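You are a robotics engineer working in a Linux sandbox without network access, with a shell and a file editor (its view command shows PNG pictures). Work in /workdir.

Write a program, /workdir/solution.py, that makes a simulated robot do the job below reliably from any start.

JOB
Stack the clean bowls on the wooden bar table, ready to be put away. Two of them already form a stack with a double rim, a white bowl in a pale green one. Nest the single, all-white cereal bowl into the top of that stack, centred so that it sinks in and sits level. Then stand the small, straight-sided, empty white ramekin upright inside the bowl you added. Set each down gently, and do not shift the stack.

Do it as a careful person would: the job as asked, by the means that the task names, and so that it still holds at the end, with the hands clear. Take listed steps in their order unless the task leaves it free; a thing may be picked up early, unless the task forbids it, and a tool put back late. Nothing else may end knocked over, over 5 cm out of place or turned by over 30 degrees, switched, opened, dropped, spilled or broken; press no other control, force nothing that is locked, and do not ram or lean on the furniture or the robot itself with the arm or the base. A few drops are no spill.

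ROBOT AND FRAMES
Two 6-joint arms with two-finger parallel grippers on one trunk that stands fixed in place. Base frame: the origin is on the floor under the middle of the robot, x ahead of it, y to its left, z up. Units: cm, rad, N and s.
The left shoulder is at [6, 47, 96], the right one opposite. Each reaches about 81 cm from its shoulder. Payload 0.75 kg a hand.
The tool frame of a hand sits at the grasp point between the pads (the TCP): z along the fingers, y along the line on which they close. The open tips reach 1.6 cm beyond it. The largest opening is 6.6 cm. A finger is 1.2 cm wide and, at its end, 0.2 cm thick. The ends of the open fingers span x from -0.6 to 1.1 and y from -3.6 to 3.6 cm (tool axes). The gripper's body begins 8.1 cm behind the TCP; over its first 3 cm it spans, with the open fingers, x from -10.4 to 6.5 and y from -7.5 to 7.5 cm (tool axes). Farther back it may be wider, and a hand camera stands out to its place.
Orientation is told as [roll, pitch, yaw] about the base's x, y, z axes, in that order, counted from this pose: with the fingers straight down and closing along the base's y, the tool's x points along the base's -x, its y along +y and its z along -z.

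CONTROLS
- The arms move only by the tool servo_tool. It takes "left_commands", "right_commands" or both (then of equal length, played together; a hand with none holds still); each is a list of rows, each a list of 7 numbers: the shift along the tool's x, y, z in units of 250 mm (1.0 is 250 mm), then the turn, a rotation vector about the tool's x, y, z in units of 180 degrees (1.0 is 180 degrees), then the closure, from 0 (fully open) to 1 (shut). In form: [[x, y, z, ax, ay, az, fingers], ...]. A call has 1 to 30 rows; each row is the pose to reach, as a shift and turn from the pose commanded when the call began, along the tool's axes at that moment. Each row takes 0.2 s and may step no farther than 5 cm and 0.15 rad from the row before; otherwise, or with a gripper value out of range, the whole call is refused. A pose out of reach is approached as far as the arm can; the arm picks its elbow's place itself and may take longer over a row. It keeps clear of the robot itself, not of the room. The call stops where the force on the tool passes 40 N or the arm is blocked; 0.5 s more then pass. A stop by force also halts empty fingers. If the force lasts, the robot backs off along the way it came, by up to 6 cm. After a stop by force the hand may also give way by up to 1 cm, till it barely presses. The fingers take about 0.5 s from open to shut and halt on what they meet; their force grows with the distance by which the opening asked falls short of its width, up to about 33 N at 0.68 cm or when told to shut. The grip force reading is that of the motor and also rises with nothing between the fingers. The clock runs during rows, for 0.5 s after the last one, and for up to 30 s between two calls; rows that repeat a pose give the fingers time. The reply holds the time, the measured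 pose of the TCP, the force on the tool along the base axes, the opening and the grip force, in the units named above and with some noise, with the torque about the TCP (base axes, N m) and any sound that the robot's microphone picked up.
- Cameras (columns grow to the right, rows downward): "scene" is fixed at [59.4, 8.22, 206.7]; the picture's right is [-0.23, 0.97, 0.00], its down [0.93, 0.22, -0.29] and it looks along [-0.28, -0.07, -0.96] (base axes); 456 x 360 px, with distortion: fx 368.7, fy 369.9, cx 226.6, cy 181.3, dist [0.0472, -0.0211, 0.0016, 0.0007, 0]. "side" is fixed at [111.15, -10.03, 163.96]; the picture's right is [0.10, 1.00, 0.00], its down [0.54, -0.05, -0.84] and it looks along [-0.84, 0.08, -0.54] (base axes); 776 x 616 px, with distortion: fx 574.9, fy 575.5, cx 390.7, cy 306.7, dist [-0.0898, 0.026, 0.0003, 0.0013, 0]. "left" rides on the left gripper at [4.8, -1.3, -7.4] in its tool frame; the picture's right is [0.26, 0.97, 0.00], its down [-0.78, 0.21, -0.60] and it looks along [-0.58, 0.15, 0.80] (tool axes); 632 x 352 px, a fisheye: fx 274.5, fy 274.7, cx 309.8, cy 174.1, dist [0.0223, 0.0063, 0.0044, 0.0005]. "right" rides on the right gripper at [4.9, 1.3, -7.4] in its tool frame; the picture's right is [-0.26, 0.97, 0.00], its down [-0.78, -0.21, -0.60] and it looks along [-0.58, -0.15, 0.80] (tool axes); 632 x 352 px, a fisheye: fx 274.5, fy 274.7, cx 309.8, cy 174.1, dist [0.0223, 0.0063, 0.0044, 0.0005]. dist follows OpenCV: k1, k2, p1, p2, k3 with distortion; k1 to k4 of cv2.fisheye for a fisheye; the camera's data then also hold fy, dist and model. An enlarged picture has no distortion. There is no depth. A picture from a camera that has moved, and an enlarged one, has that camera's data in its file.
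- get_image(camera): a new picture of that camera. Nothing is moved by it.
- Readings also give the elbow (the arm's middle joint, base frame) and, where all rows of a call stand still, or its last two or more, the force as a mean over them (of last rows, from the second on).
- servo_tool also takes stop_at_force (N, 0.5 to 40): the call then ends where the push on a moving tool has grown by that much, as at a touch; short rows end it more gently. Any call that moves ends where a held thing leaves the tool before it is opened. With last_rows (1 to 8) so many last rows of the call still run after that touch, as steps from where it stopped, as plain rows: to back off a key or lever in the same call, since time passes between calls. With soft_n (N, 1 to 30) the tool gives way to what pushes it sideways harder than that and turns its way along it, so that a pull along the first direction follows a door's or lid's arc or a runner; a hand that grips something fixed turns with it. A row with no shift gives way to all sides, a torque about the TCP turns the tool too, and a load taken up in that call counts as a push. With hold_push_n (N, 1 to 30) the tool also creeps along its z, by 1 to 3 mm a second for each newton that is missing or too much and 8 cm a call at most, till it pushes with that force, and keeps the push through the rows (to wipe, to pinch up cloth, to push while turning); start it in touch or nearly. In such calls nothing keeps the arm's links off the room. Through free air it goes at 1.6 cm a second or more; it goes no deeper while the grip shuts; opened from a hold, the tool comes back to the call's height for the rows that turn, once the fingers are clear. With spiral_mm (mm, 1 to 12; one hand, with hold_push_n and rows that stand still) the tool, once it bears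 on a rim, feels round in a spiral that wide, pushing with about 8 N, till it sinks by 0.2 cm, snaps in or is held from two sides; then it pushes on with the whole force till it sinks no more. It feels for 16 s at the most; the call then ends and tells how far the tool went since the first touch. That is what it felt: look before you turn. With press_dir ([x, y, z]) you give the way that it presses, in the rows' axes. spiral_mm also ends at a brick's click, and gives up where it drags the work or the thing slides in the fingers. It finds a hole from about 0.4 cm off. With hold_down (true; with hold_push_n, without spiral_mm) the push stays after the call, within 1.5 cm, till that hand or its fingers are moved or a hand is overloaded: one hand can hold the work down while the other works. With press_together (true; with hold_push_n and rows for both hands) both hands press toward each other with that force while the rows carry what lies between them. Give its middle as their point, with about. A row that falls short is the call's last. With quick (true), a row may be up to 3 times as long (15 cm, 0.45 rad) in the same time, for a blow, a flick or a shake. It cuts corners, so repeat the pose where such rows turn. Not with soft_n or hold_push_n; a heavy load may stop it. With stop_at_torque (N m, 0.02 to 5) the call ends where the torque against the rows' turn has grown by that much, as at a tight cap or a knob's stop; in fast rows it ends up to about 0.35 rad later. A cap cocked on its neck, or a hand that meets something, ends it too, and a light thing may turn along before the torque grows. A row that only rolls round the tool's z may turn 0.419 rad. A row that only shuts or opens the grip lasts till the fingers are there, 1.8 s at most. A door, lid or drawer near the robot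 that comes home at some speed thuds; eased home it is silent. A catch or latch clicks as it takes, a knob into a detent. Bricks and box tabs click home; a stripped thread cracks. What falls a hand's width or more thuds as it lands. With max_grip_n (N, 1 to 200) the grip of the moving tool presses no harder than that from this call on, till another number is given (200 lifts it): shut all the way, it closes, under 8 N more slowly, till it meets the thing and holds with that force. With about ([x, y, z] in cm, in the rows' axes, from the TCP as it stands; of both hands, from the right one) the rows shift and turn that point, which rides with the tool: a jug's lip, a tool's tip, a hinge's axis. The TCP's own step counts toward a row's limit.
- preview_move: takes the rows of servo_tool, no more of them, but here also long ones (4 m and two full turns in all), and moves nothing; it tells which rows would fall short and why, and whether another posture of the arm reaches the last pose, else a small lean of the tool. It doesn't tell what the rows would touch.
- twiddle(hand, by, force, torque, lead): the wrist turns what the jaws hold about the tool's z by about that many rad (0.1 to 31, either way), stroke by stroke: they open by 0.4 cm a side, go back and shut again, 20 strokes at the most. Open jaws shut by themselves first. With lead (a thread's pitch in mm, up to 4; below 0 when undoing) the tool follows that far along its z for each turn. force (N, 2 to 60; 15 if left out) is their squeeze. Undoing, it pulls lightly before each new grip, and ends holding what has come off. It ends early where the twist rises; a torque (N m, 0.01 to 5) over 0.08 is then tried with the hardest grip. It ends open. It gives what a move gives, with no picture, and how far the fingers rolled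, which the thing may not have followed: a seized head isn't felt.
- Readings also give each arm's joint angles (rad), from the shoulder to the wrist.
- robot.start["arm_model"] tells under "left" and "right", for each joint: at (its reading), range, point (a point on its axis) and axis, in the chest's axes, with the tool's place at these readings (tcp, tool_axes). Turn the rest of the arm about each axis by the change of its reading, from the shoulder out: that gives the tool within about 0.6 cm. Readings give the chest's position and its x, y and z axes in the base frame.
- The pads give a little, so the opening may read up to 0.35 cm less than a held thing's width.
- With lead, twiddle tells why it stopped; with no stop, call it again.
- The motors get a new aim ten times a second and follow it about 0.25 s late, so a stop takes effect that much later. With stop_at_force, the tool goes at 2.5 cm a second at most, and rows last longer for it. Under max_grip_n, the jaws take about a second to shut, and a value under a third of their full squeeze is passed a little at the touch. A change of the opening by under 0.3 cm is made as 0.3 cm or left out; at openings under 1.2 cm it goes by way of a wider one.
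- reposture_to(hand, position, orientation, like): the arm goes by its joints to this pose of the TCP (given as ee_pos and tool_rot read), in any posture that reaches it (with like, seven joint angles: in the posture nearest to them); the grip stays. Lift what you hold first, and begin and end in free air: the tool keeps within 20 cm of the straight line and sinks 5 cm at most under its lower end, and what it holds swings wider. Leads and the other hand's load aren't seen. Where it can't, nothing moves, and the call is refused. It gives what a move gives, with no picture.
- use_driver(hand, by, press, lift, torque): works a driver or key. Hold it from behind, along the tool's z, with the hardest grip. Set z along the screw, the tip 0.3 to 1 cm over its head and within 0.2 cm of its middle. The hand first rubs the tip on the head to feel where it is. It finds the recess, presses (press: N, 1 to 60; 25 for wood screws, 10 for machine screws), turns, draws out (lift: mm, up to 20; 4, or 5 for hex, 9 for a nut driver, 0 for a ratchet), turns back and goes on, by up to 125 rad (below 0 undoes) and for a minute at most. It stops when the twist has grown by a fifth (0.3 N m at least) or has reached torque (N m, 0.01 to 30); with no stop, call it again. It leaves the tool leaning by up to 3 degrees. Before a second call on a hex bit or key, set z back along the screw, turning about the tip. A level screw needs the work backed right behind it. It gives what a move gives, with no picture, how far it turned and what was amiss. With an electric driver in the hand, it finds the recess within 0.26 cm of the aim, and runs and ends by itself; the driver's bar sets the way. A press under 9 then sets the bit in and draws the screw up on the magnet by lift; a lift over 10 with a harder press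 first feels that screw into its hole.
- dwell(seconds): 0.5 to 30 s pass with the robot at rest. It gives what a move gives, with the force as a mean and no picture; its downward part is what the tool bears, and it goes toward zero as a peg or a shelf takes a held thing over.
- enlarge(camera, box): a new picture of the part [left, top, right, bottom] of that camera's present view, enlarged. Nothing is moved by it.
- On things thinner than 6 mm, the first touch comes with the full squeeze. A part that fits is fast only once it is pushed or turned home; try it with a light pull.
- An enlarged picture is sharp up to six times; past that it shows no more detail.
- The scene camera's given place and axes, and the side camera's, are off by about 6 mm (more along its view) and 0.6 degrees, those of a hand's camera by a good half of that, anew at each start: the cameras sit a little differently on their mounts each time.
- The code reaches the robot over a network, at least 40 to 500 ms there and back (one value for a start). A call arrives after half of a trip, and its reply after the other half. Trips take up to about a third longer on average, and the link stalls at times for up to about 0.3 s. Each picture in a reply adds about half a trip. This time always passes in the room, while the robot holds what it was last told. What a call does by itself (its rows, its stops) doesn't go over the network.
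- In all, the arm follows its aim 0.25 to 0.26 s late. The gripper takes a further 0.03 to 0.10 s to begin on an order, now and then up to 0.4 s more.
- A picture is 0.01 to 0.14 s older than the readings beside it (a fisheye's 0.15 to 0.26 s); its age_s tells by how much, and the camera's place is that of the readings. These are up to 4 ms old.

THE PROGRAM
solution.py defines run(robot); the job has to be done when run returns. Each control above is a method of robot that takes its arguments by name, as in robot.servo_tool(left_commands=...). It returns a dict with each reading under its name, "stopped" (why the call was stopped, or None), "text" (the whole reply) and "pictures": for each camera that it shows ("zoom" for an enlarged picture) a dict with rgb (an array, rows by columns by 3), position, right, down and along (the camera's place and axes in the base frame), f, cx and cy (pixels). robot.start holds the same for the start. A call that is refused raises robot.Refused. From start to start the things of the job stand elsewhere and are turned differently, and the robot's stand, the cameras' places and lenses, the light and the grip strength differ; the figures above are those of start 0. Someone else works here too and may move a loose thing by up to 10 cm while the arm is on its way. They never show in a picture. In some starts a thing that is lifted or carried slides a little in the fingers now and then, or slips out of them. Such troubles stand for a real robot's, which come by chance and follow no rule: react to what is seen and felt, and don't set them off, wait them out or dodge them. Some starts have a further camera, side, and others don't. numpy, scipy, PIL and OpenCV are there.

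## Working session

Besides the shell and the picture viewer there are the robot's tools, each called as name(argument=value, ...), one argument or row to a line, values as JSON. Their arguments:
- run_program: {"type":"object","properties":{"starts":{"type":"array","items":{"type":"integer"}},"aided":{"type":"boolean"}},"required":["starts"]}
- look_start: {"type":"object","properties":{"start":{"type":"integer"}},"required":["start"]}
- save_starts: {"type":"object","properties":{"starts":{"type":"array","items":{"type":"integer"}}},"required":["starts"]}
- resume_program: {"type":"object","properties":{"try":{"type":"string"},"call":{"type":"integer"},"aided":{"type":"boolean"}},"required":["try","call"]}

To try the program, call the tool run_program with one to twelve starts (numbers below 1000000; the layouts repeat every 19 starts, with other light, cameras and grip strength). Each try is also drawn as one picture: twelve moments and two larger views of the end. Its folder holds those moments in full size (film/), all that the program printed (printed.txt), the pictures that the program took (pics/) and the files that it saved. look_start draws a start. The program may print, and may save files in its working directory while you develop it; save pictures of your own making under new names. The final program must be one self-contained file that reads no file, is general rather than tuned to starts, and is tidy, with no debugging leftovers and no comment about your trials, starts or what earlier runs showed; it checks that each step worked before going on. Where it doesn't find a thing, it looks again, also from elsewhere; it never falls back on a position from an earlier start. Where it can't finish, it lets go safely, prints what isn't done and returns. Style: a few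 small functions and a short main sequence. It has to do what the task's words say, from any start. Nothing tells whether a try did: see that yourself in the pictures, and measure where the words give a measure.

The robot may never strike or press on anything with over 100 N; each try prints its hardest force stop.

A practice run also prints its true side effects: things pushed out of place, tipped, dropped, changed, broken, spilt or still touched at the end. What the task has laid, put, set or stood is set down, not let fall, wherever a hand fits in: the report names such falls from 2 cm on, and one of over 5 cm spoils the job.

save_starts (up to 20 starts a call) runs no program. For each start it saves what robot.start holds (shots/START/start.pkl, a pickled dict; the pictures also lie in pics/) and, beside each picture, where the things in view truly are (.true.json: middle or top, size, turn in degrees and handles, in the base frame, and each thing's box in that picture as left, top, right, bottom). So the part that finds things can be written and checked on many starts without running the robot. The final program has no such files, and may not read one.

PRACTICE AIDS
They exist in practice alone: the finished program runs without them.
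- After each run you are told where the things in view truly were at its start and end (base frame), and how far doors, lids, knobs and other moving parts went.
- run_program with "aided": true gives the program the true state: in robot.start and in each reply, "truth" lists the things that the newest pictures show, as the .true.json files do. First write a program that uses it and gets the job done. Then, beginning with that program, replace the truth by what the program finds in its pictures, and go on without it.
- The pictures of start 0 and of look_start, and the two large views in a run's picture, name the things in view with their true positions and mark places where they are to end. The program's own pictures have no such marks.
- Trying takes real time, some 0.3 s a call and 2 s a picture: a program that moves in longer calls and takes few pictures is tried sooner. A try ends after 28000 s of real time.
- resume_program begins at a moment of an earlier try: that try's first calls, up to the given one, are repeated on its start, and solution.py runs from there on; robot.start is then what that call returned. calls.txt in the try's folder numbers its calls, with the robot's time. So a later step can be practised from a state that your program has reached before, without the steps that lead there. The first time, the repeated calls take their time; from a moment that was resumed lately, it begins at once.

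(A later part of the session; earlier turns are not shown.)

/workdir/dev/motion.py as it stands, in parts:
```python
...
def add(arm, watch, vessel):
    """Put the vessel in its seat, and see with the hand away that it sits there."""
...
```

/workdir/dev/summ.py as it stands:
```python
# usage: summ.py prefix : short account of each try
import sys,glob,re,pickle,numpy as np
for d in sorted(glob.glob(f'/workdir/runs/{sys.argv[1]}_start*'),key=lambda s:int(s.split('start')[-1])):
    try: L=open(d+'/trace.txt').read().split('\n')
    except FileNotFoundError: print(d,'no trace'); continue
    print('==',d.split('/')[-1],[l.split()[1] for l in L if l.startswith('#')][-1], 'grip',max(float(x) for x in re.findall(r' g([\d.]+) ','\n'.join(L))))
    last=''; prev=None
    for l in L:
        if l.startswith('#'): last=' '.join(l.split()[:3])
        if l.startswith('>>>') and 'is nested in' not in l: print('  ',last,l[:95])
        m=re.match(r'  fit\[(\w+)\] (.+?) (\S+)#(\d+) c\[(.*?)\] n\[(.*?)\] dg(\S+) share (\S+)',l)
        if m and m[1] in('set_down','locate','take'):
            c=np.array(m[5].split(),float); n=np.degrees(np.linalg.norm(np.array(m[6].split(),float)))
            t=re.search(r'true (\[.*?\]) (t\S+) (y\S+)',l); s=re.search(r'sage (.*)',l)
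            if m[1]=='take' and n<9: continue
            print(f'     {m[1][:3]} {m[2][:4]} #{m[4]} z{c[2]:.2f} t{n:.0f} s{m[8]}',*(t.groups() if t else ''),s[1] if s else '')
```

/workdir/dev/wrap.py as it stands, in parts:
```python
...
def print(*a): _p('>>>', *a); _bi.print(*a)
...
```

run_program(
  starts=[28,24,31,33,34,35],
  aided=true,
)

```text
start 28: the program ran to its end; ended at 934 s after 750 calls; force stops 0; side effects: none; picture: runs/020_start28/film.png
truly, at the start (base frame, cm): cereal bowl middle [42.4, -4.2, 103.1], turned -14.0 degrees; pantry bowl top [56.0, 17.0, 100.5], turned 90.0 degrees; ramekin middle [38.4, 18.9, 102.1], turned 15.0 degrees; sage bowl middle [56.0, 17.0, 104.0], turned 90.0 degrees; cereal bowl middle [56.0, 17.0, 103.1], turned 90.0 degrees
truly, at the end (base frame, cm): cereal bowl middle [55.5, 16.8, 105.1], turned -64.0 degrees; pantry bowl top [55.5, 16.8, 100.5], turned 80.0 degrees; ramekin middle [55.5, 16.8, 105.5], turned 4.0 degrees; sage bowl middle [55.5, 16.8, 104.1], turned 80.0 degrees; cereal bowl middle [55.5, 16.8, 103.1], turned 80.0 degrees
Looking again: a move was stopped: stopped in row 10 (left hand): the held thing left the tool; the commanded pose is now the measured one.
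Looking again: a move was stopped: stopped in row 9 (left hand): the held thing left the tool; the commanded pose is now the measured one.
Looking again: a move was stopped: stopped in row 5 (left hand): the held thing left the tool; the commanded pose is now the measured one.
Looking again: the fingers could not be set on the ramekin.
The bowl is nested in the stack, and the ramekin stands in it.

start 24: the program ran to its end; ended at 228 s after 171 calls; force stops 0; side effects: none; picture: runs/020_start24/film.png
truly, at the start (base frame, cm): cereal bowl middle [50.0, -3.0, 103.1], turned 90.0 degrees; pantry bowl top [56.0, 17.0, 100.5], turned 90.0 degrees; ramekin middle [39.5, 14.0, 102.1], turned 0.0 degrees; sage bowl middle [56.0, 17.0, 104.0], turned 90.0 degrees; cereal bowl middle [56.0, 17.0, 103.1], turned 90.0 degrees
truly, at the end (base frame, cm): cereal bowl middle [55.9, 17.3, 105.1], turned 92.0 degrees; pantry bowl top [55.9, 17.3, 100.5], turned 92.0 degrees; ramekin middle [56.0, 17.3, 105.5], turned 15.0 degrees; sage bowl middle [55.9, 17.3, 104.1], turned 92.0 degrees; cereal bowl middle [55.9, 17.3, 103.1], turned 92.0 degrees
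The bowl is nested in the stack, and the ramekin stands in it.

start 31: the program ran to its end; ended at 723 s after 644 calls; force stops 0; side effects: none; picture: runs/020_start31/film.png
truly, at the start (base frame, cm): cereal bowl middle [31.1, -15.4, 103.1], turned 87.0 degrees; pantry bowl top [46.0, 7.0, 100.5], turned 90.0 degrees; ramekin middle [30.5, 5.4, 102.1], turned 54.0 degrees; sage bowl middle [46.0, 7.0, 104.0], turned 90.0 degrees; cereal bowl middle [46.0, 7.0, 103.1], turned 90.0 degrees
truly, at the end (base frame, cm): cereal bowl middle [41.8, 7.3, 105.1], turned 109.0 degrees; pantry bowl top [41.8, 7.3, 100.5], turned 73.0 degrees; ramekin middle [41.9, 7.3, 105.4], turned 71.0 degrees; sage bowl middle [41.8, 7.3, 104.1], turned 73.0 degrees; cereal bowl middle [41.8, 7.3, 103.1], turned 73.0 degrees
Looking again: a move was stopped: stopped in row 12 (left hand): the held thing left the tool; the commanded pose is now the measured one.
Looking again: the ramekin is no longer where it was.
Looking again: the ramekin is no longer where it was.
Not put in place: the ramekin; the ramekin is not to be seen.

start 33: the program ran to its end; ended at 405 s after 402 calls; force stops 0; side effects: none; picture: runs/020_start33/film.png
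truly, at the start (base frame, cm): cereal bowl middle [33.6, -13.9, 103.1], turned 4.0 degrees; pantry bowl top [46.0, 7.0, 100.5], turned 90.0 degrees; ramekin middle [32.5, 5.9, 102.1], turned -81.0 degrees; sage bowl middle [46.0, 7.0, 104.0], turned 90.0 degrees; cereal bowl middle [46.0, 7.0, 103.1], turned 90.0 degrees
truly, at the end (base frame, cm): cereal bowl middle [45.7, 7.8, 105.1], turned -21.0 degrees; pantry bowl top [45.7, 7.8, 100.5], turned 87.0 degrees; ramekin middle [45.7, 7.8, 105.5], turned -64.0 degrees; sage bowl middle [45.7, 7.8, 104.1], turned 87.0 degrees; cereal bowl middle [45.7, 7.8, 103.1], turned 87.0 degrees
Looking again: the bowl is no longer where it was.
The bowl is nested in the stack, and the ramekin stands in it.

start 34: the program ran to its end; ended at 314 s after 243 calls; force stops 0; side effects: none; picture: runs/020_start34/film.png
truly, at the start (base frame, cm): cereal bowl middle [40.0, -8.0, 103.1], turned 90.0 degrees; pantry bowl top [46.0, 12.0, 100.5], turned 90.0 degrees; ramekin middle [28.5, 7.1, 102.1], turned -100.0 degrees; sage bowl middle [46.0, 12.0, 104.0], turned 90.0 degrees; cereal bowl middle [46.0, 12.0, 103.1], turned 90.0 degrees
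truly, at the end (base frame, cm): cereal bowl middle [46.1, 11.7, 105.1], turned 125.0 degrees; pantry bowl top [46.1, 11.7, 100.5], turned 89.0 degrees; ramekin middle [46.1, 11.7, 105.5], turned -90.0 degrees; sage bowl middle [46.1, 11.7, 104.1], turned 89.0 degrees; cereal bowl middle [46.1, 11.7, 103.1], turned 89.0 degrees
Looking again: the ramekin is no longer where it was.
The bowl is nested in the stack, and the ramekin stands in it.

start 35: the program ran to its end; ended at 367 s after 344 calls; force stops 0; side effects: none; picture: runs/020_start35/film.png
truly, at the start (base frame, cm): cereal bowl middle [40.0, -13.0, 103.1], turned 90.0 degrees; pantry bowl top [46.0, 7.0, 100.5], turned 90.0 degrees; ramekin middle [32.2, 2.1, 102.1], turned -94.0 degrees; sage bowl middle [46.0, 7.0, 104.0], turned 90.0 degrees
truly, at the end (base frame, cm): cereal bowl middle [46.0, 6.7, 105.1], turned 89.0 degrees; pantry bowl top [46.0, 6.7, 100.5], turned 89.0 degrees; ramekin middle [46.1, 6.8, 105.5], turned -77.0 degrees
The bowl is nested in the stack, and the ramekin stands in it.
```

```bash
cd /workdir/dev; python3 summ.py 020
```

```text
== 020_start24 t228.3 grip 33.7
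     set bowl #72 z109.40 t1 s0.71 [56.0, 17.1, 106.3] t2 y99.0 [56.0, 17.1, 104.1] y91.0
     set bowl #82 z108.28 t2 s0.72 [55.7, 17.3, 105.2] t2 y93.0 [55.8, 17.3, 104.1] y92.0
     loc bowl #93 z108.15 t1 s0.82 [55.8, 17.3, 105.1] t0 y92.0 [55.8, 17.3, 104.1] y92.0
     set rame #150 z107.80 t2 s0.56 [56.0, 17.3, 105.5] t2 y15.0 [55.9, 17.3, 104.1] y92.0
     set rame #154 z107.71 t3 s0.56 [56.0, 17.3, 105.5] t3 y15.0 [55.9, 17.3, 104.1] y92.0
     loc rame #170 z107.71 t3 s0.85 [56.0, 17.3, 105.5] t3 y15.0 [55.9, 17.3, 104.1] y92.0
== 020_start28 t933.8 grip 33.8
   #40 t52.0 carry >>> Looking again: a move was stopped: stopped in row 10 (left hand): the held thing left the t
     loc bowl #55 z107.18 t1 s0.68 [41.1, 8.5, 103.1] t0 y1.0 [56.0, 17.0, 104.0] y90.0
   #83 t111.5 carry >>> Looking again: a move was stopped: stopped in row 9 (left hand): the held thing left the to
     loc bowl #97 z107.30 t2 s0.64 [41.4, 14.8, 103.8] t14 y-47.0 [56.0, 17.0, 104.0] y90.0
     tak bowl #123 z110.04 t11 s0.61 [41.2, 15.1, 107.2] t12 y-47.0 
     set bowl #172 z109.32 t2 s0.52 [56.0, 17.1, 106.3] t0 y-66.0 [55.9, 17.1, 104.1] y91.0
     set bowl #182 z108.89 t5 s0.62 [55.5, 17.7, 105.9] t6 y-63.0 [55.7, 17.4, 104.1] y92.0
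   #189 t240.6 take >>> Looking again: a move was stopped: stopped in row 5 (left hand): the held thing left the to
     loc bowl #204 z108.15 t1 s0.81 [55.7, 17.4, 105.1] t0 y-50.0 [55.7, 17.4, 104.1] y94.0
     set rame #296 z107.65 t11 s0.49 [55.9, 17.2, 105.5] t9 y27.0 [55.7, 17.4, 104.1] y94.0
     set rame #300 z107.64 t10 s0.41 [55.8, 17.2, 105.5] t9 y27.0 [55.7, 17.4, 104.1] y93.0
     tak rame #311 z111.43 t11 s0.51 [55.1, 17.8, 109.3] t10 y32.0 
     set rame #364 z107.64 t10 s0.46 [55.9, 17.3, 105.5] t10 y32.0 [55.7, 17.4, 104.1] y93.0
     set rame #368 z107.62 t9 s0.45 [55.9, 17.3, 105.4] t8 y31.0 [55.7, 17.4, 104.1] y92.0
     tak rame #379 z111.89 t12 s0.50 [55.3, 17.7, 109.8] t11 y34.0 
     set rame #417 z109.07 t7 s0.40 [56.0, 17.2, 106.9] t7 y34.0 [55.7, 17.4, 104.1] y92.0
     set rame #457 z108.02 t10 s0.40 [56.3, 17.0, 105.8] t10 y48.0 [55.7, 17.4, 104.1] y92.0
     set rame #461 z107.62 t14 s0.43 [56.1, 17.2, 105.5] t13 y48.0 [55.7, 17.4, 104.1] y92.0
     tak rame #472 z111.01 t17 s0.44 [56.3, 16.4, 108.8] t18 y33.0 
     set rame #521 z107.75 t14 s0.49 [56.4, 17.3, 105.6] t14 y35.0 [55.7, 17.3, 104.1] y91.0
     set rame #525 z107.64 t14 s0.52 [56.2, 17.3, 105.5] t14 y31.0 [55.7, 17.3, 104.1] y90.0
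     tak rame #536 z111.54 t15 s0.48 [56.2, 17.5, 109.4] t15 y17.0 
     set rame #579 z107.72 t16 s0.54 [55.9, 17.4, 105.6] t16 y16.0 [55.7, 17.3, 104.1] y90.0
     set rame #583 z107.78 t16 s0.53 [55.6, 17.4, 105.7] t16 y15.0 [55.4, 17.3, 104.3] y90.0
     loc rame #598 z107.62 t13 s0.88 [55.8, 17.3, 105.5] t13 y13.0 [55.5, 17.2, 104.1] y88.0
   #634 t780.2 pick >>> Looking again: the fingers could not be set on the ramekin.
     loc rame #649 z107.65 t9 s0.85 [55.2, 16.7, 105.5] t10 y1.0 [55.5, 16.7, 104.1] y80.0
     tak rame #675 z110.43 t10 s0.40 [54.8, 17.0, 108.3] t11 y4.0 
     set rame #730 z107.64 t3 s0.45 [55.5, 16.8, 105.5] t2 y5.0 [55.5, 16.8, 104.1] y80.0
     set rame #734 z107.65 t4 s0.46 [55.5, 16.8, 105.5] t2 y5.0 [55.5, 16.8, 104.1] y80.0
     loc rame #749 z107.67 t3 s0.85 [55.5, 16.8, 105.5] t2 y4.0 [55.5, 16.8, 104.1] y80.0
== 020_start31 t722.7 grip 33.8
   #42 t51.4 carry >>> Looking again: a move was stopped: stopped in row 12 (left hand): the held thing left the t
     loc bowl #57 z107.58 t9 s0.36 [44.5, 6.3, 106.9] t30 y118.0 [46.0, 7.1, 104.1] y88.0
     tak bowl #84 z113.60 t27 s0.51 [43.8, 7.0, 110.9] t28 y119.0 
     set bowl #132 z108.47 t2 s0.68 [46.0, 7.3, 105.4] t2 y120.0 [46.0, 7.4, 104.1] y87.0
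     set bowl #136 z108.12 t1 s0.72 [46.1, 7.3, 105.1] t0 y123.0 [46.1, 7.3, 104.1] y87.0
     loc bowl #150 z108.12 t1 s0.78 [46.1, 7.3, 105.1] t0 y123.0 [46.1, 7.3, 104.1] y87.0
     set rame #221 z107.75 t4 s0.46 [46.0, 7.4, 105.5] t3 y79.0 [46.0, 7.4, 104.1] y87.0
     set rame #225 z107.89 t6 s0.43 [45.7, 7.5, 105.7] t6 y79.0 [45.7, 7.4, 104.3] y87.0
     set rame #291 z107.73 t9 s0.45 [46.2, 7.2, 105.5] t9 y85.0 [45.9, 7.5, 104.1] y88.0
     set rame #295 z107.68 t11 s0.45 [46.1, 7.3, 105.5] t10 y85.0 [45.9, 7.5, 104.1] y88.0
     tak rame #306 z111.54 t11 s0.38 [45.8, 7.6, 109.3] t11 y84.0 
     set rame #359 z107.75 t12 s0.47 [46.3, 7.1, 105.5] t12 y85.0 [46.0, 7.4, 104.1] y88.0
     set rame #363 z107.66 t14 s0.47 [46.2, 7.2, 105.5] t14 y85.0 [46.0, 7.4, 104.1] y88.0
     tak rame #374 z111.16 t14 s0.40 [45.8, 7.2, 109.0] t13 y82.0 
     set rame #427 z107.72 t13 s0.48 [46.4, 7.1, 105.5] t13 y84.0 [46.0, 7.4, 104.1] y88.0
     set rame #431 z107.66 t15 s0.47 [46.3, 7.1, 105.5] t14 y84.0 [46.0, 7.4, 104.1] y88.0
     tak rame #443 z111.44 t15 s0.44 [45.8, 7.4, 109.4] t15 y84.0 
     set rame #487 z107.97 t12 s0.47 [46.5, 6.8, 105.8] t11 y85.0 [46.0, 7.3, 104.1] y88.0
     set rame #491 z107.68 t15 s0.44 [46.3, 7.0, 105.5] t15 y87.0 [46.0, 7.3, 104.1] y88.0
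     tak rame #501 z112.59 t15 s0.41 [46.0, 7.2, 110.6] t15 y84.0 
     set rame #554 z107.67 t15 s0.47 [46.3, 7.1, 105.5] t14 y85.0 [46.0, 7.3, 104.1] y88.0
     set rame #558 z107.65 t14 s0.47 [46.3, 7.1, 105.5] t14 y85.0 [46.0, 7.3, 104.1] y88.0
     loc rame #572 z107.64 t14 s0.65 [46.3, 7.1, 105.5] t14 y85.0 [46.0, 7.3, 104.1] y88.0
   #590 t647.0 pick >>> Looking again: the ramekin is no longer where it was.
     loc rame #603 z107.65 t11 s0.66 [44.2, 7.2, 105.5] t11 y80.0 [43.9, 7.4, 104.1] y83.0
   #621 t692.9 pick >>> Looking again: the ramekin is no longer where it was.
     loc rame #634 z109.91 t7 s0.21 [41.9, 7.3, 105.4] t5 y71.0 [41.8, 7.3, 104.1] y73.0
   #631 t709.4 withdraw >>> Not put in place: the ramekin; the ramekin is not to be seen.
== 020_start33 t405.1 grip 27.8
   #17 t19.0 pick >>> Looking again: the bowl is no longer where it was.
     loc bowl #35 z107.07 t2 s0.58 [41.5, -9.5, 103.1] t0 y3.0 
     tak bowl #61 z109.96 t13 s0.56 [41.1, -9.8, 107.0] t12 y-3.0 
     set bowl #92 z109.51 t1 s0.46 [46.0, 7.3, 106.5] t1 y-21.0 [46.0, 7.1, 104.1] y91.0
     set bowl #122 z109.41 t2 s0.53 [46.1, 7.1, 106.3] t3 y-9.0 [46.0, 7.3, 104.2] y94.0
     set bowl #156 z109.49 t7 s0.51 [46.0, 7.7, 106.5] t5 y-35.0 [45.7, 7.6, 104.4] y80.0
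     set bowl #207 z109.28 t4 s0.48 [45.7, 7.4, 106.3] t4 y-28.0 [45.9, 7.5, 104.3] y83.0
     set bowl #251 z109.27 t6 s0.48 [45.7, 7.4, 106.3] t6 y-17.0 [45.8, 7.5, 104.5] y90.0
     set bowl #265 z108.94 t1 s0.53 [45.2, 8.1, 105.9] t1 y-17.0 [45.0, 8.3, 104.1] y91.0
     set bowl #297 z109.24 t4 s0.48 [46.3, 7.1, 106.2] t3 y-23.0 [45.9, 7.7, 104.3] y89.0
     set bowl #301 z108.70 t6 s0.49 [46.1, 7.7, 105.7] t4 y-21.0 [45.7, 7.8, 104.1] y89.0
     loc bowl #317 z108.46 t5 s0.56 [45.8, 8.1, 105.3] t4 y-20.0 [45.8, 7.8, 104.1] y88.0
     set rame #383 z107.89 t1 s0.40 [45.8, 8.0, 105.7] t1 y-63.0 [45.8, 7.8, 104.1] y88.0
     set rame #387 z107.69 t3 s0.42 [45.8, 7.8, 105.5] t3 y-63.0 [45.8, 7.9, 104.1] y88.0
     loc rame #401 z107.77 t2 s0.54 [45.7, 7.8, 105.5] t3 y-64.0 [45.7, 7.8, 104.1] y87.0
== 020_start34 t314.1 grip 30.7
     set bowl #72 z108.80 t1 s0.81 [46.0, 11.9, 105.8] t1 y117.0 [46.0, 12.0, 104.1] y90.0
     set bowl #80 z108.67 t3 s0.84 [45.7, 12.3, 105.6] t3 y119.0 [45.8, 12.1, 104.1] y89.0
     set bowl #113 z108.63 t4 s0.81 [46.3, 11.6, 105.6] t4 y130.0 [46.1, 11.7, 104.1] y89.0
     set bowl #117 z108.63 t4 s0.85 [46.3, 11.6, 105.6] t4 y130.0 [46.1, 11.7, 104.1] y89.0
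     loc bowl #132 z108.64 t4 s0.99 [46.3, 11.6, 105.6] t4 y130.0 [46.1, 11.7, 104.1] y89.0
   #135 t165.1 pick >>> Looking again: the ramekin is no longer where it was.
     loc rame #152 z110.58 t19 s0.11 [34.4, 0.5, 102.1] t0 y-95.0 [46.1, 11.7, 104.1] y89.0
     set rame #224 z107.69 t2 s0.60 [46.1, 11.7, 105.5] t1 y-90.0 [46.1, 11.7, 104.1] y89.0
     set rame #228 z107.68 t2 s0.57 [46.1, 11.7, 105.5] t1 y-90.0 [46.1, 11.7, 104.1] y89.0
     loc rame #242 z107.68 t2 s0.92 [46.1, 11.7, 105.5] t1 y-90.0 [46.1, 11.7, 104.1] y89.0
== 020_start35 t367.0 grip 33.9
     tak bowl #38 z110.05 t14 s0.74 [40.4, -11.9, 107.0] t14 y98.0 
     set bowl #73 z109.07 t2 s0.83 [45.9, 6.9, 106.0] t1 y85.0 [45.9, 7.0, 104.1] y90.0
     set bowl #82 z108.69 t5 s0.76 [45.7, 7.4, 105.6] t5 y87.0 [45.6, 7.1, 104.1] y88.0
     set bowl #114 z108.93 t3 s0.84 [46.2, 6.6, 105.8] t4 y99.0 [46.0, 6.7, 104.1] y88.0
     set bowl #118 z108.90 t4 s0.83 [46.2, 6.6, 105.8] t3 y98.0 [46.0, 6.7, 104.1] y88.0
     set bowl #161 z108.93 t1 s0.84 [46.0, 6.7, 105.8] t1 y74.0 [46.0, 6.7, 104.1] y89.0
     set bowl #165 z108.93 t1 s0.84 [46.0, 6.7, 105.8] t0 y74.0 [46.0, 6.7, 104.1] y89.0
     set bowl #197 z108.75 t2 s0.84 [46.1, 6.7, 105.7] t1 y81.0 [46.1, 6.8, 104.1] y89.0
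     set bowl #201 z108.73 t2 s0.83 [46.1, 6.7, 105.6] t2 y81.0 [46.1, 6.8, 104.1] y89.0
     set bowl #236 z108.53 t1 s0.86 [46.2, 6.7, 105.4] t1 y93.0 [46.1, 6.7, 104.1] y89.0
     set bowl #240 z108.53 t1 s0.86 [46.2, 6.7, 105.4] t1 y93.0 [46.1, 6.7, 104.1] y89.0
     loc bowl #255 z108.53 t1 s0.96 [46.2, 6.7, 105.4] t1 y93.0 
     set rame #324 z107.75 t3 s0.66 [46.1, 6.8, 105.5] t3 y-77.0 [46.1, 6.7, 104.1] y89.0
     set rame #328 z107.73 t3 s0.65 [46.1, 6.8, 105.5] t3 y-76.0 [46.0, 6.8, 104.1] y89.0
     loc rame #343 z107.72 t3 s0.94 [46.1, 6.8, 105.5] t3 y-77.0 
```

```bash
cd /workdir/runs; sh(){ awk -v a="#$2 " -v b="#$3 " 'index($0,a){p=1} p{print} p&&index($0,b){exit}' $1/trace.txt | grep -v outline | sed -E 's/ sc,si,ri//; s/ err .*//; s/ share ([0-9.]+) \[[^]]*\]/ s\1/; s/ +/ /g' | cut -c1-150; echo; }; sh 020_start31 207 275 | awk '!/ lower / || NR%3==0'
```

```text
#209 t237.9 lower n3 d[-0.09 0.03 0.2 ] r0 p[42.26, 6.01, 106.9] F[18.0, -20.0, 8.1] w0.46 g33.2 q6 2.613 
#212 t241.7 lower n3 d[-0.09 0.03 0.2 ] r0 p[42.22, 5.99, 106.73] F[18.2, -19.1, 9.3] w0.46 g33.0 q6 2.609 
#215 t245.5 lower n3 d[-0.09 0.03 0.2 ] r0 p[42.17, 6.02, 106.7] F[12.6, -12.1, 8.3] w0.44 g33.1 q6 2.608 
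#218 t249.3 lower n3 d[ 0.11 -0.04 -0.22] r0 p[42.13, 6.07, 106.72] F[4.0, -3.1, 0.8] w0.44 g32.9 q6 2.609 
 fit[set_down] ramekin#221 c[ 46.52 6.22 107.75] n[-0.06 0.02] dg0.2 s0.46 | true [46.0, 7.4, 105.5] t3 y79.0
#222 t252.3 let_go n1 d[0. 0. 0.] r0 p[42.11, 6.3, 106.65] F[-5.4, 6.5, -6.4] w1.6 g0.2 q6 2.609 
 fit[set_down] ramekin#225 c[ 46.08 6.31 107.89] n[-0.11 0.02] dg0.5 s0.43 | true [45.7, 7.5, 105.7] t6 y79.0
#226 t255.7 take n4 d[0. 0. 0.] r0 p[42.09, 6.13, 106.77] F[7.6, -6.1, 5.2] w0.34 g32.6 q6 2.599 
#227 t257.0 hoist n3 d[ 0.11 -0.02 -0.39] r0 p[42.08, 6.13, 106.77] F[12.8, -14.1, 8.4] w0.34 g32.7 q6 2.601 
#228 t258.4 hoist n3 d[ 0.11 -0.02 -0.39] r0 p[42.04, 6.16, 106.78] F[9.9, -12.5, 5.5] w0.32 g33.0 q6 2.601 
#229 t259.7 hoist n3 d[ 0.11 -0.02 -0.39] r0 p[42.0, 6.19, 106.79] F[0.4, -0.3, -7.5] w0.32 g32.9 q6 2.601 
#230 t261.0 hoist n3 d[ 0.11 -0.02 -0.39] r0 p[41.97, 6.17, 106.86] F[15.9, -17.8, 5.6] w0.32 g32.4 q6 2.602 
#231 t262.2 hoist n3 d[ 0.11 -0.02 -0.39] r0 p[41.88, 6.24, 106.98] F[6.9, -7.3, -5.6] w0.32 g32.8 q6 2.606 
#232 t263.5 hoist n3 d[ 0.11 -0.02 -0.39] r0 p[41.77, 6.32, 107.45] F[13.4, -15.7, 3.5] w0.32 g33.4 q6 2.606 
#233 t264.8 hoist n3 d[ 0.11 -0.02 -0.39] r0 p[41.75, 6.43, 107.61] F[0.9, -1.2, -10.5] w0.3 g32.9 q6 2.606 
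#234 t266.0 hoist n3 d[ 0.11 -0.02 -0.39] r0 p[41.74, 6.45, 107.99] F[2.3, -3.3, -8.5] w0.3 g32.8 q6 2.606 
#235 t267.7 take n5 d[ 0.88 -0.31 -1.77] r0 p[41.57, 6.61, 110.59] F[-4.5, 5.1, -12.1] w0.3 g33.8 q6 2.611 
 fit[take] ramekin#238 c[ 45.78 7. 111.34] n[-0.07 0.01] dg0.5 s0.47 | true [45.3, 8.0, 109.2] t4 y85.0
#239 t271.7 centre n4 d[ 1.29 -0.64 -0.13] r4 p[42.0, 6.03, 112.96] F[-18.0, 18.4, -15.9] w0.3 g33.0 q6 2.642 
 fit[centre] ramekin#242 c[ 46.2 6.52 113.04] n[-0.07 0.14] dg0.5 s0.32 | true [45.7, 7.3, 111.0] t9 y84.0
#243 t275.4 centre n5 d[-0.89 0.05 2.91] r7 p[42.48, 5.66, 110.0] F[-8.9, 10.5, -5.4] w0.3 g33.2 q6 2.658 
 fit[centre] ramekin#246 c[ 46.65 6.13 109.46] n[-0.01 0.09] dg0.5 s0.33 | true [46.2, 7.1, 107.3] t6 y84.0
#247 t278.9 centre n3 d[ 0.16 0.01 -0.34] r3 p[42.63, 5.51, 110.13] F[9.7, -10.0, 8.5] w0.3 g32.6 q6 2.658 
 fit[centre] ramekin#250 c[ 46.81 5.99 109.66] n[-0.06 0.07] dg0.1 s0.33 | true [46.4, 7.0, 107.5] t5 y84.0
#251 t282.3 centre n3 d[ 0.03 0.07 -0.42] r1 p[42.61, 5.5, 110.03] F[2.3, -2.1, 0.2] w0.3 g33.3 q6 2.66 
 fit[centre] ramekin#254 c[ 46.77 5.97 109.6 ] n[-0.06 0.06] dg0.1 s0.33 | true [46.4, 7.0, 107.4] t5 y84.0
#255 t285.8 centre n3 d[ 0.01 0.03 -0.47] r0 p[42.56, 5.49, 109.97] F[-3.5, 4.3, -8.7] w0.3 g32.6 q6 2.662 
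 fit[centre] ramekin#258 c[ 46.77 5.94 109.54] n[-0.04 0.06] dg0.1 s0.35 | true [46.3, 7.0, 107.3] t5 y84.0
#259 t289.2 centre n3 d[-0.03 0.02 -0.5 ] r0 p[42.49, 5.52, 109.72] F[22.1, -23.9, 13.7] w0.3 g33.0 q6 2.663 
 fit[centre] ramekin#262 c[ 46.74 5.96 109.29] n[-0.07 0.06] dg0.0 s0.34 | true [46.3, 7.0, 107.1] t5 y84.0
#263 t292.6 centre n3 d[ 0.12 -0.06 -0.8 ] r1 p[42.22, 5.56, 110.25] F[7.1, -9.1, -1.4] w0.3 g32.9 q6 2.665 
 fit[centre] ramekin#266 c[ 46.46 6.01 109.8 ] n[-0.05 0.06] dg0.0 s0.36 | true [46.0, 7.0, 107.6] t5 y84.0
#267 t295.9 centre n3 d[ 0.03 -0.22 -0.17] r0 p[42.39, 5.66, 110.72] F[-0.6, 0.0, -8.5] w0.3 g33.5 q6 2.665 
#268 t297.2 lower n3 d[-0.07 0.03 0.21] r0 p[42.42, 5.64, 110.76] F[19.9, -22.6, 13.1] w0.3 g33.5 q6 2.663 
#271 t301.0 lower n3 d[-0.07 0.03 0.21] r0 p[42.52, 5.54, 109.77] F[22.0, -24.9, 13.3] w0.3 g33.4 q6 2.663 
#274 t304.8 lower n3 d[-0.07 0.03 0.21] r0 p[42.5, 5.58, 109.16] F[21.2, -24.5, 13.2] w0.3 g32.8 q6 2.662 
```

```bash
cd /workdir/runs; sh(){ awk -v a="#$2 " -v b="#$3 " 'index($0,a){p=1} p{print} p&&index($0,b){exit}' $1/trace.txt | grep -v outline | sed -E 's/ sc,si,ri//; s/ share ([0-9.]+) \[[^]]*\]/ s\1/; s/ +/ /g' | cut -c1-160; echo; }; sh 020_start31 572 603;  python3 - <<'E'
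import pickle,numpy as np
L=pickle.load(open('/workdir/runs/020_start31/log.pkl','rb'))
n=0
for e in L:
    if e[0]=='call':
        n+=1
        if n in(205,244,252,260,268,276) or (n in range(240,280) and e[1]=='servo_tool' and False):
            r=e[3]; print(n,e[1],r.get('left_joint angles'),r.get('left_tool_rot'))
s=pickle.load(open('/workdir/shots/0/start.pkl','rb')); print(s['arm_model']['left']['range'])
E
```

```text
 fit[locate] ramekin#572 c[ 46.47 6.21 107.64] n[-0.19 0.15] dg1.0 s0.65 | true [46.3, 7.1, 105.5] t14 y85.0 err [ 0.58 -1.21 0.09] sage [46.0, 7.3, 104.1] y88.
#573 t624.4 pick n20 d[ -9.59 -35.61 -1.95] r109 p[38.92, 12.16, 118.68] F[-10.2, 11.3, -11.0] w6.59 g0.0 q6 2.487 
 fit[pick] ramekin le#574 c[ 46.58 7.53 107.61] n[-0.25 0.1 ] dg1.3 s0.85 | true [46.3, 7.1, 105.5] t14 y85.0 err [0.81 0.21 0.07] 
#575 t628.1 pick n9 d[-2.18 0.22 8.94] r3 p[41.37, 8.2, 111.27] F[1.4, 0.5, 6.2] w6.59 g0.0 q6 2.499 
 fit[pick] ramekin le#576 c[ 45.79 7.05 107.74] n[-0.25 0.1 ] dg0.9 s0.82 | true [46.3, 7.1, 105.5] t14 y85.0 err [ 0.02 -0.26 0.2 ] 
#577 t630.2 pick n1 d[0. 0. 0.] r0 p[41.39, 8.19, 111.18] F[1.7, -2.0, 6.4] w2.39 g0.0 q6 2.499 
#578 t631.9 pick n5 d[-0.89 1.07 3.3 ] r1 p[41.66, 6.76, 108.43] F[5.4, -2.0, 12.1] w2.38 g0.0 q6 2.498 
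 fit[pick] ramekin le#579 c[ 45.58 6.87 107.81] n[-0.25 0.11] dg0.3 s0.66 | true [46.3, 7.1, 105.5] t14 y85.0 err [-0.2 -0.46 0.27] 
#580 t634.3 lower n3 d[-0.14 0.05 0.16] r0 p[41.67, 6.71, 108.42] F[3.0, -1.2, 11.8] w2.38 g0.0 q6 2.499 
#581 t635.5 lower n3 d[-0.14 0.05 0.16] r0 p[41.73, 6.66, 108.36] F[6.9, -3.3, 14.1] w2.36 g0.0 q6 2.499 
#582 t636.8 lower n3 d[-0.14 0.05 0.16] r0 p[41.63, 6.55, 108.25] F[7.9, -5.1, 15.4] w2.38 g0.1 q6 2.499 
#583 t638.1 lower n3 d[-0.14 0.05 0.16] r0 p[41.59, 6.51, 108.12] F[6.9, -5.3, 15.5] w2.38 g0.0 q6 2.499 
#584 t639.3 lower n3 d[-0.14 0.05 0.16] r0 p[41.59, 6.47, 108.07] F[4.9, -4.8, 15.5] w2.38 g0.0 q6 2.499 
#585 t640.6 lower n3 d[-0.14 0.05 0.16] r0 p[41.54, 6.56, 107.61] F[4.7, -2.9, 13.7] w2.38 g0.0 q6 2.494 
#586 t641.9 lower n3 d[-0.14 0.05 0.16] r0 p[41.55, 6.51, 107.51] F[2.6, -2.1, 13.2] w2.38 g0.0 q6 2.492 
#587 t643.1 lower n3 d[-0.14 0.05 0.16] r0 p[41.55, 6.5, 107.15] F[0.8, 0.3, 10.6] w2.38 g0.0 q6 2.489 
#588 t644.4 lower n3 d[-0.14 0.05 0.16] r0 p[41.56, 6.53, 106.84] F[2.4, 0.0, 12.5] w2.38 g0.1 q6 2.487 
 fit[pick] ramekin le#589 c[ 44.01 7.13 108.21] n[-0.41 0.06] dg1.6 s0.60 | true [45.2, 7.5, 106.1] t23 y90.0 err [-0.32 -0.5 0.18] 
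#590 t647.0 pick n4 d[ 0.16 1.44 -1.39] r10 p[40.12, 6.59, 105.07] F[14.2, -15.2, 4.5] w2.38 g0.1 q6 2.601 
 fit[pick] ramekin le#591 c[ 43.78 6.89 106.14] n[-0.46 0.06] dg2.1 s0.29 | true [43.1, 7.9, 106.5] t41 y86.0 err [ 1.64 -1.14 -2.24] 
>>> Looking again: the ramekin is no longer where it was.
#592 t649.0 withdraw n1 d[0. 0. 0.] r0 p[40.09, 6.61, 105.09] F[13.1, -13.1, 3.3] w2.38 g0.0 q6 2.601 
#593 t650.2 hoist n3 d[ 0.18 -0.12 -0.34] r0 p[40.01, 6.69, 105.24] F[8.4, -8.1, -3.5] w2.38 g0.1 q6 2.601 
#594 t651.5 hoist n3 d[ 0.18 -0.12 -0.34] r0 p[39.9, 6.69, 105.86] F[12.6, -13.9, 5.1] w2.38 g0.1 q6 2.59 
#595 t652.8 hoist n3 d[ 0.18 -0.12 -0.34] r0 p[39.89, 6.81, 106.15] F[9.1, -9.0, -1.7] w2.38 g0.0 q6 2.597 
#596 t654.0 hoist n3 d[ 0.18 -0.12 -0.34] r0 p[39.84, 6.88, 106.64] F[10.8, -11.5, 2.0] w2.38 g0.1 q6 2.599 
#597 t655.9 withdraw n6 d[-0. 0. -3.5] r0 p[38.39, 8.66, 109.52] F[14.1, -15.2, 4.4] w2.35 g0.1 q6 2.602 
#598 t658.0 withdraw n7 d[ 0.77 -0.72 -12.36] r0 p[32.85, 14.87, 118.38] F[1.1, -2.4, -7.8] w2.39 g0.1 q6 2.599 
#599 t659.2 withdraw n1 d[0. 0. 0.] r0 p[32.85, 14.88, 118.49] F[3.8, -1.6, -5.9] w6.58 g0.1 q6 2.599 
#600 t663.7 withdraw n19 d[-27.69 -4.62 -16.16] r105 p[30.17, 47.26, 116.26] F[9.0, -0.5, 11.8] w6.58 g0.0 q6 -0.028 
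 fit[locate] ramekin#603 c[ 44.43 6.3 107.65] n[-0.16 0.12] dg2.4 s0.66 | true [44.2, 7.2, 105.5] t11 y80.0 err [ 0.57 -1.15 0.07] sage [43.9, 7.4, 104.1] y83.0

205 servo_tool [0.815, 0.384, 0.0, 1.054, 0.089, 1.281, 2.618] [-0.139, 0.408, 1.782]
244 enlarge None None
252 enlarge None None
260 enlarge None None
268 servo_tool [0.841, 0.501, 0.0, 0.731, 0.021, 1.541, 2.663] [-0.157, 0.333, 1.793]
276 servo_tool [0.84, 0.48, 0.0, 0.841, 0.019, 1.459, 2.66] [-0.156, 0.328, 1.795]
[[-3.05433, 3.05433], [-1.81514, 1.22173], [0.0, 0.0], [0.03491, 3.10669], [-3.05433, 3.05433], [-1.8326, 2.19911], [-3.05433, 3.05433]]
```

```bash
cd /workdir/runs; sh(){ awk -v a="#$2 " -v b="#$3 " 'index($0,a){p=1} p{print} p&&index($0,b){exit}' $1/trace.txt | grep -v outline | sed -E 's/ sc,si,ri//; s/ err .*//; s/ share ([0-9.]+) \[[^]]*\]/ s\1/; s/ +/ /g' | cut -c1-150; echo; }; sh 020_start33 39 92 | grep -vE "hoist|centre n3|carry n" | awk '!/ lower / || NR%2==0'; python3 - <<'E'
import pickle,numpy as np,glob
from scipy.spatial.transform import Rotation as R
for d in sorted(glob.glob('/workdir/runs/0[12][04]_start*')):
    if '/010' in d: continue
    L=pickle.load(open(d+'/log.pkl','rb')); out=[]; seen=set()
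    for e in L:
        if e[0]=='call' and 'left_ee_pos' in e[3]: r=e[3]
        if e[0]=='fit' and e[2]=='bowl' and e[1] in('take','set_down') and r['left_finger_force']>10 and len(out)<2 and e[1] not in seen:
            seen.add(e[1]); A=R.from_euler('xyz',r['left_tool_rot']).as_matrix()*[-1,1,-1]; c,n=e[7]; nt=n@A; ct=(c-r['left_ee_pos'])@A
            out.append(f"{e[1][:3]} lean{np.degrees(np.arctan2(nt[0],-nt[2])):.0f} slope{np.degrees(np.arcsin(nt[1])):.0f} dz{-(r['left_ee_pos']-c)@n:.1f} w{r['left_width']} z{e[9]['centre'][2] if e[9] else 0}")
    print(d[-11:],*out,sep=' | ')
E
```

```text
 fit[pick] bowl le#39 c[ 41.52 -9.35 106.1 ] n[-0.03 -0.02] dg1.3 s0.72 | true [41.5, -9.5, 103.1] t0 y3.0
#40 t48.6 pick n7 d[-1.34 0.17 6.88] r5 p[34.27, -5.93, 109.64] F[-10.5, 25.3, -12.1] w6.6 g0.1 q6 2.285 
 fit[pick] bowl le#41 c[ 41.43 -9.4 106.04] n[-0.02 -0.02] dg0.1 s0.60 | true [41.5, -9.5, 103.1] t0 y3.0
#42 t51.0 pick n5 d[-0.78 0.8 3.03] r3 p[35.61, -5.88, 106.71] F[-11.6, 26.2, -11.7] w6.6 g0.1 q6 2.257 
 fit[pick] bowl le#43 c[ 41.38 -9.45 106.01] n[-0.02 -0.02] dg0.1 s0.51 | true [41.5, -9.5, 103.1] t0 y3.0
#44 t52.8 lower n3 d[-0.01 0.12 0.19] r0 p[35.64, -5.89, 106.68] F[-6.1, 12.1, -2.6] w6.6 g0.0 q6 2.257 
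#46 t55.2 lower n3 d[-0.01 0.12 0.19] r0 p[35.69, -5.96, 105.71] F[4.9, -13.4, 8.5] w6.6 g0.1 q6 2.258 
#48 t57.6 lower n3 d[-0.01 0.12 0.19] r0 p[35.72, -6.02, 104.96] F[7.0, -14.7, 8.4] w6.6 g0.0 q6 2.265 
 fit[pick] bowl le#49 c[ 41.35 -9.49 106.04] n[-0.02 -0.02] dg0.1 s0.47 | true [41.5, -9.5, 103.1] t0 y3.0
#50 t60.6 take n4 d[0. 0. 0.] r0 p[35.87, -5.96, 104.5] F[0.2, 0.5, -0.5] w0.42 g27.4 q6 2.272 
#58 t70.5 take n5 d[ 0.09 -1.05 -1.7 ] r2 p[35.61, -5.78, 107.25] F[8.4, -20.0, 0.1] w0.42 g26.8 q6 2.26 
 fit[take] bowl#61 c[ 39.51 -9.26 109.96] n[-0.19 0.11] dg2.3 s0.56 | true [41.1, -9.8, 107.0] t12 y-3.0
 fit[carry] bowl#65 c[ 39.72 -7.06 117.18] n[-0.16 0.22] dg0.5 s0.47 | true [41.2, -7.9, 114.4] t15 y-32.0
 fit[carry] bowl#69 c[ 45.11 7.34 115.62] n[0. 0.03] dg0.3 s0.52 | true [46.2, 7.2, 112.7] t1 y-21.0
 fit[carry] stack#72 c[ 44.92 7.29 106.78] n[ 0. -0.01] dg0.4 s0.27 | true [46.0, 7.0, 104.0] t0 y90.0
#73 t83.0 centre n5 d[-0.08 1.34 3.24] r2 p[42.13, 12.72, 110.94] F[16.9, -13.9, 5.8] w0.41 g27.5 q6 1.52 
 fit[centre] bowl#76 c[ 44.88 7.47 112.11] n[ 0.01 -0. ] dg0.1 s0.49 | true [46.0, 7.4, 109.1] t1 y-21.0
#77 t85.5 centre n4 d[-0.02 0.56 2.1 ] r1 p[42.26, 12.55, 108.79] F[18.7, -15.4, 7.1] w0.41 g26.9 q6 1.522 
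 fit[centre] bowl#80 c[ 45. 7.31 110.06] n[ 0.02 -0.02] dg0.1 s0.47 | true [46.1, 7.3, 107.0] t1 y-21.0
#81 t87.8 lower n3 d[-0.01 0.07 0.21] r0 p[42.27, 12.54, 108.64] F[18.5, -15.1, 7.3] w0.41 g26.9 q6 1.522 
#83 t90.2 lower n3 d[-0.01 0.07 0.21] r0 p[42.26, 12.49, 108.21] F[17.2, -15.7, 7.0] w0.41 g26.7 q6 1.522 
#85 t92.5 lower n3 d[-0.01 0.07 0.21] r0 p[42.23, 12.5, 108.19] F[17.4, -15.2, 8.4] w0.41 g26.9 q6 1.52 
#87 t94.9 lower n3 d[-0.01 0.08 0.21] r0 p[42.14, 12.58, 108.11] F[15.7, -12.8, 9.4] w0.41 g26.8 q6 1.52 
#89 t97.3 lower n3 d[ 0.01 -0.09 -0.23] r0 p[42.1, 12.58, 108.12] F[4.5, -1.7, -3.2] w0.41 g26.7 q6 1.515 
 fit[set_down] bowl#92 c[ 44.83 7.34 109.51] n[-0.01 0.01] dg0.1 s0.46 | true [46.0, 7.3, 106.5] t1 y-21.0

014_start22 | tak lean1 slope-22 dz0.8 w0.53 z104.7 | set lean1 slope-22 dz0.9 w0.53 z106.4
014_start24 | tak lean2 slope-22 dz0.9 w0.33 z105.2 | set lean2 slope-23 dz1.0 w0.33 z106.0
014_start25 | tak lean-1 slope-24 dz0.1 w0.36 z104.9 | set lean-1 slope-24 dz0.3 w0.32 z105.7
014_start26 | tak lean3 slope-24 dz0.5 w0.34 z105.6 | set lean1 slope-23 dz0.2 w0.34 z106.1
014_start27 | tak lean-6 slope-20 dz0.9 w0.35 z105.5 | set lean-6 slope-20 dz1.0 w0.35 z106.0
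014_start28 | tak lean-7 slope-23 dz1.3 w0.34 z105.4 | set lean-7 slope-22 dz0.8 w0.34 z105.9
020_start24 | tak lean3 slope-22 dz1.3 w0.35 z106.3 | set lean3 slope-21 dz1.1 w0.35 z106.3
020_start28 | tak lean-7 slope-22 dz0.9 w0.34 z106.9 | set lean-3 slope-22 dz1.0 w0.53 z106.3
020_start31 | tak lean-9 slope-26 dz0.5 w0.34 z106.6 | set lean-3 slope-24 dz-0.5 w0.34 z105.4
020_start33 | tak lean3 slope-20 dz1.5 w0.42 z107.0 | set lean3 slope-20 dz1.3 w0.41 z106.5
020_start34 | tak lean4 slope-25 dz-0.4 w0.35 z107.0 | set lean5 slope-25 dz-0.3 w0.35 z105.8
020_start35 | tak lean5 slope-22 dz1.0 w0.34 z107.0 | set lean7 slope-23 dz0.6 w0.34 z106.0
```

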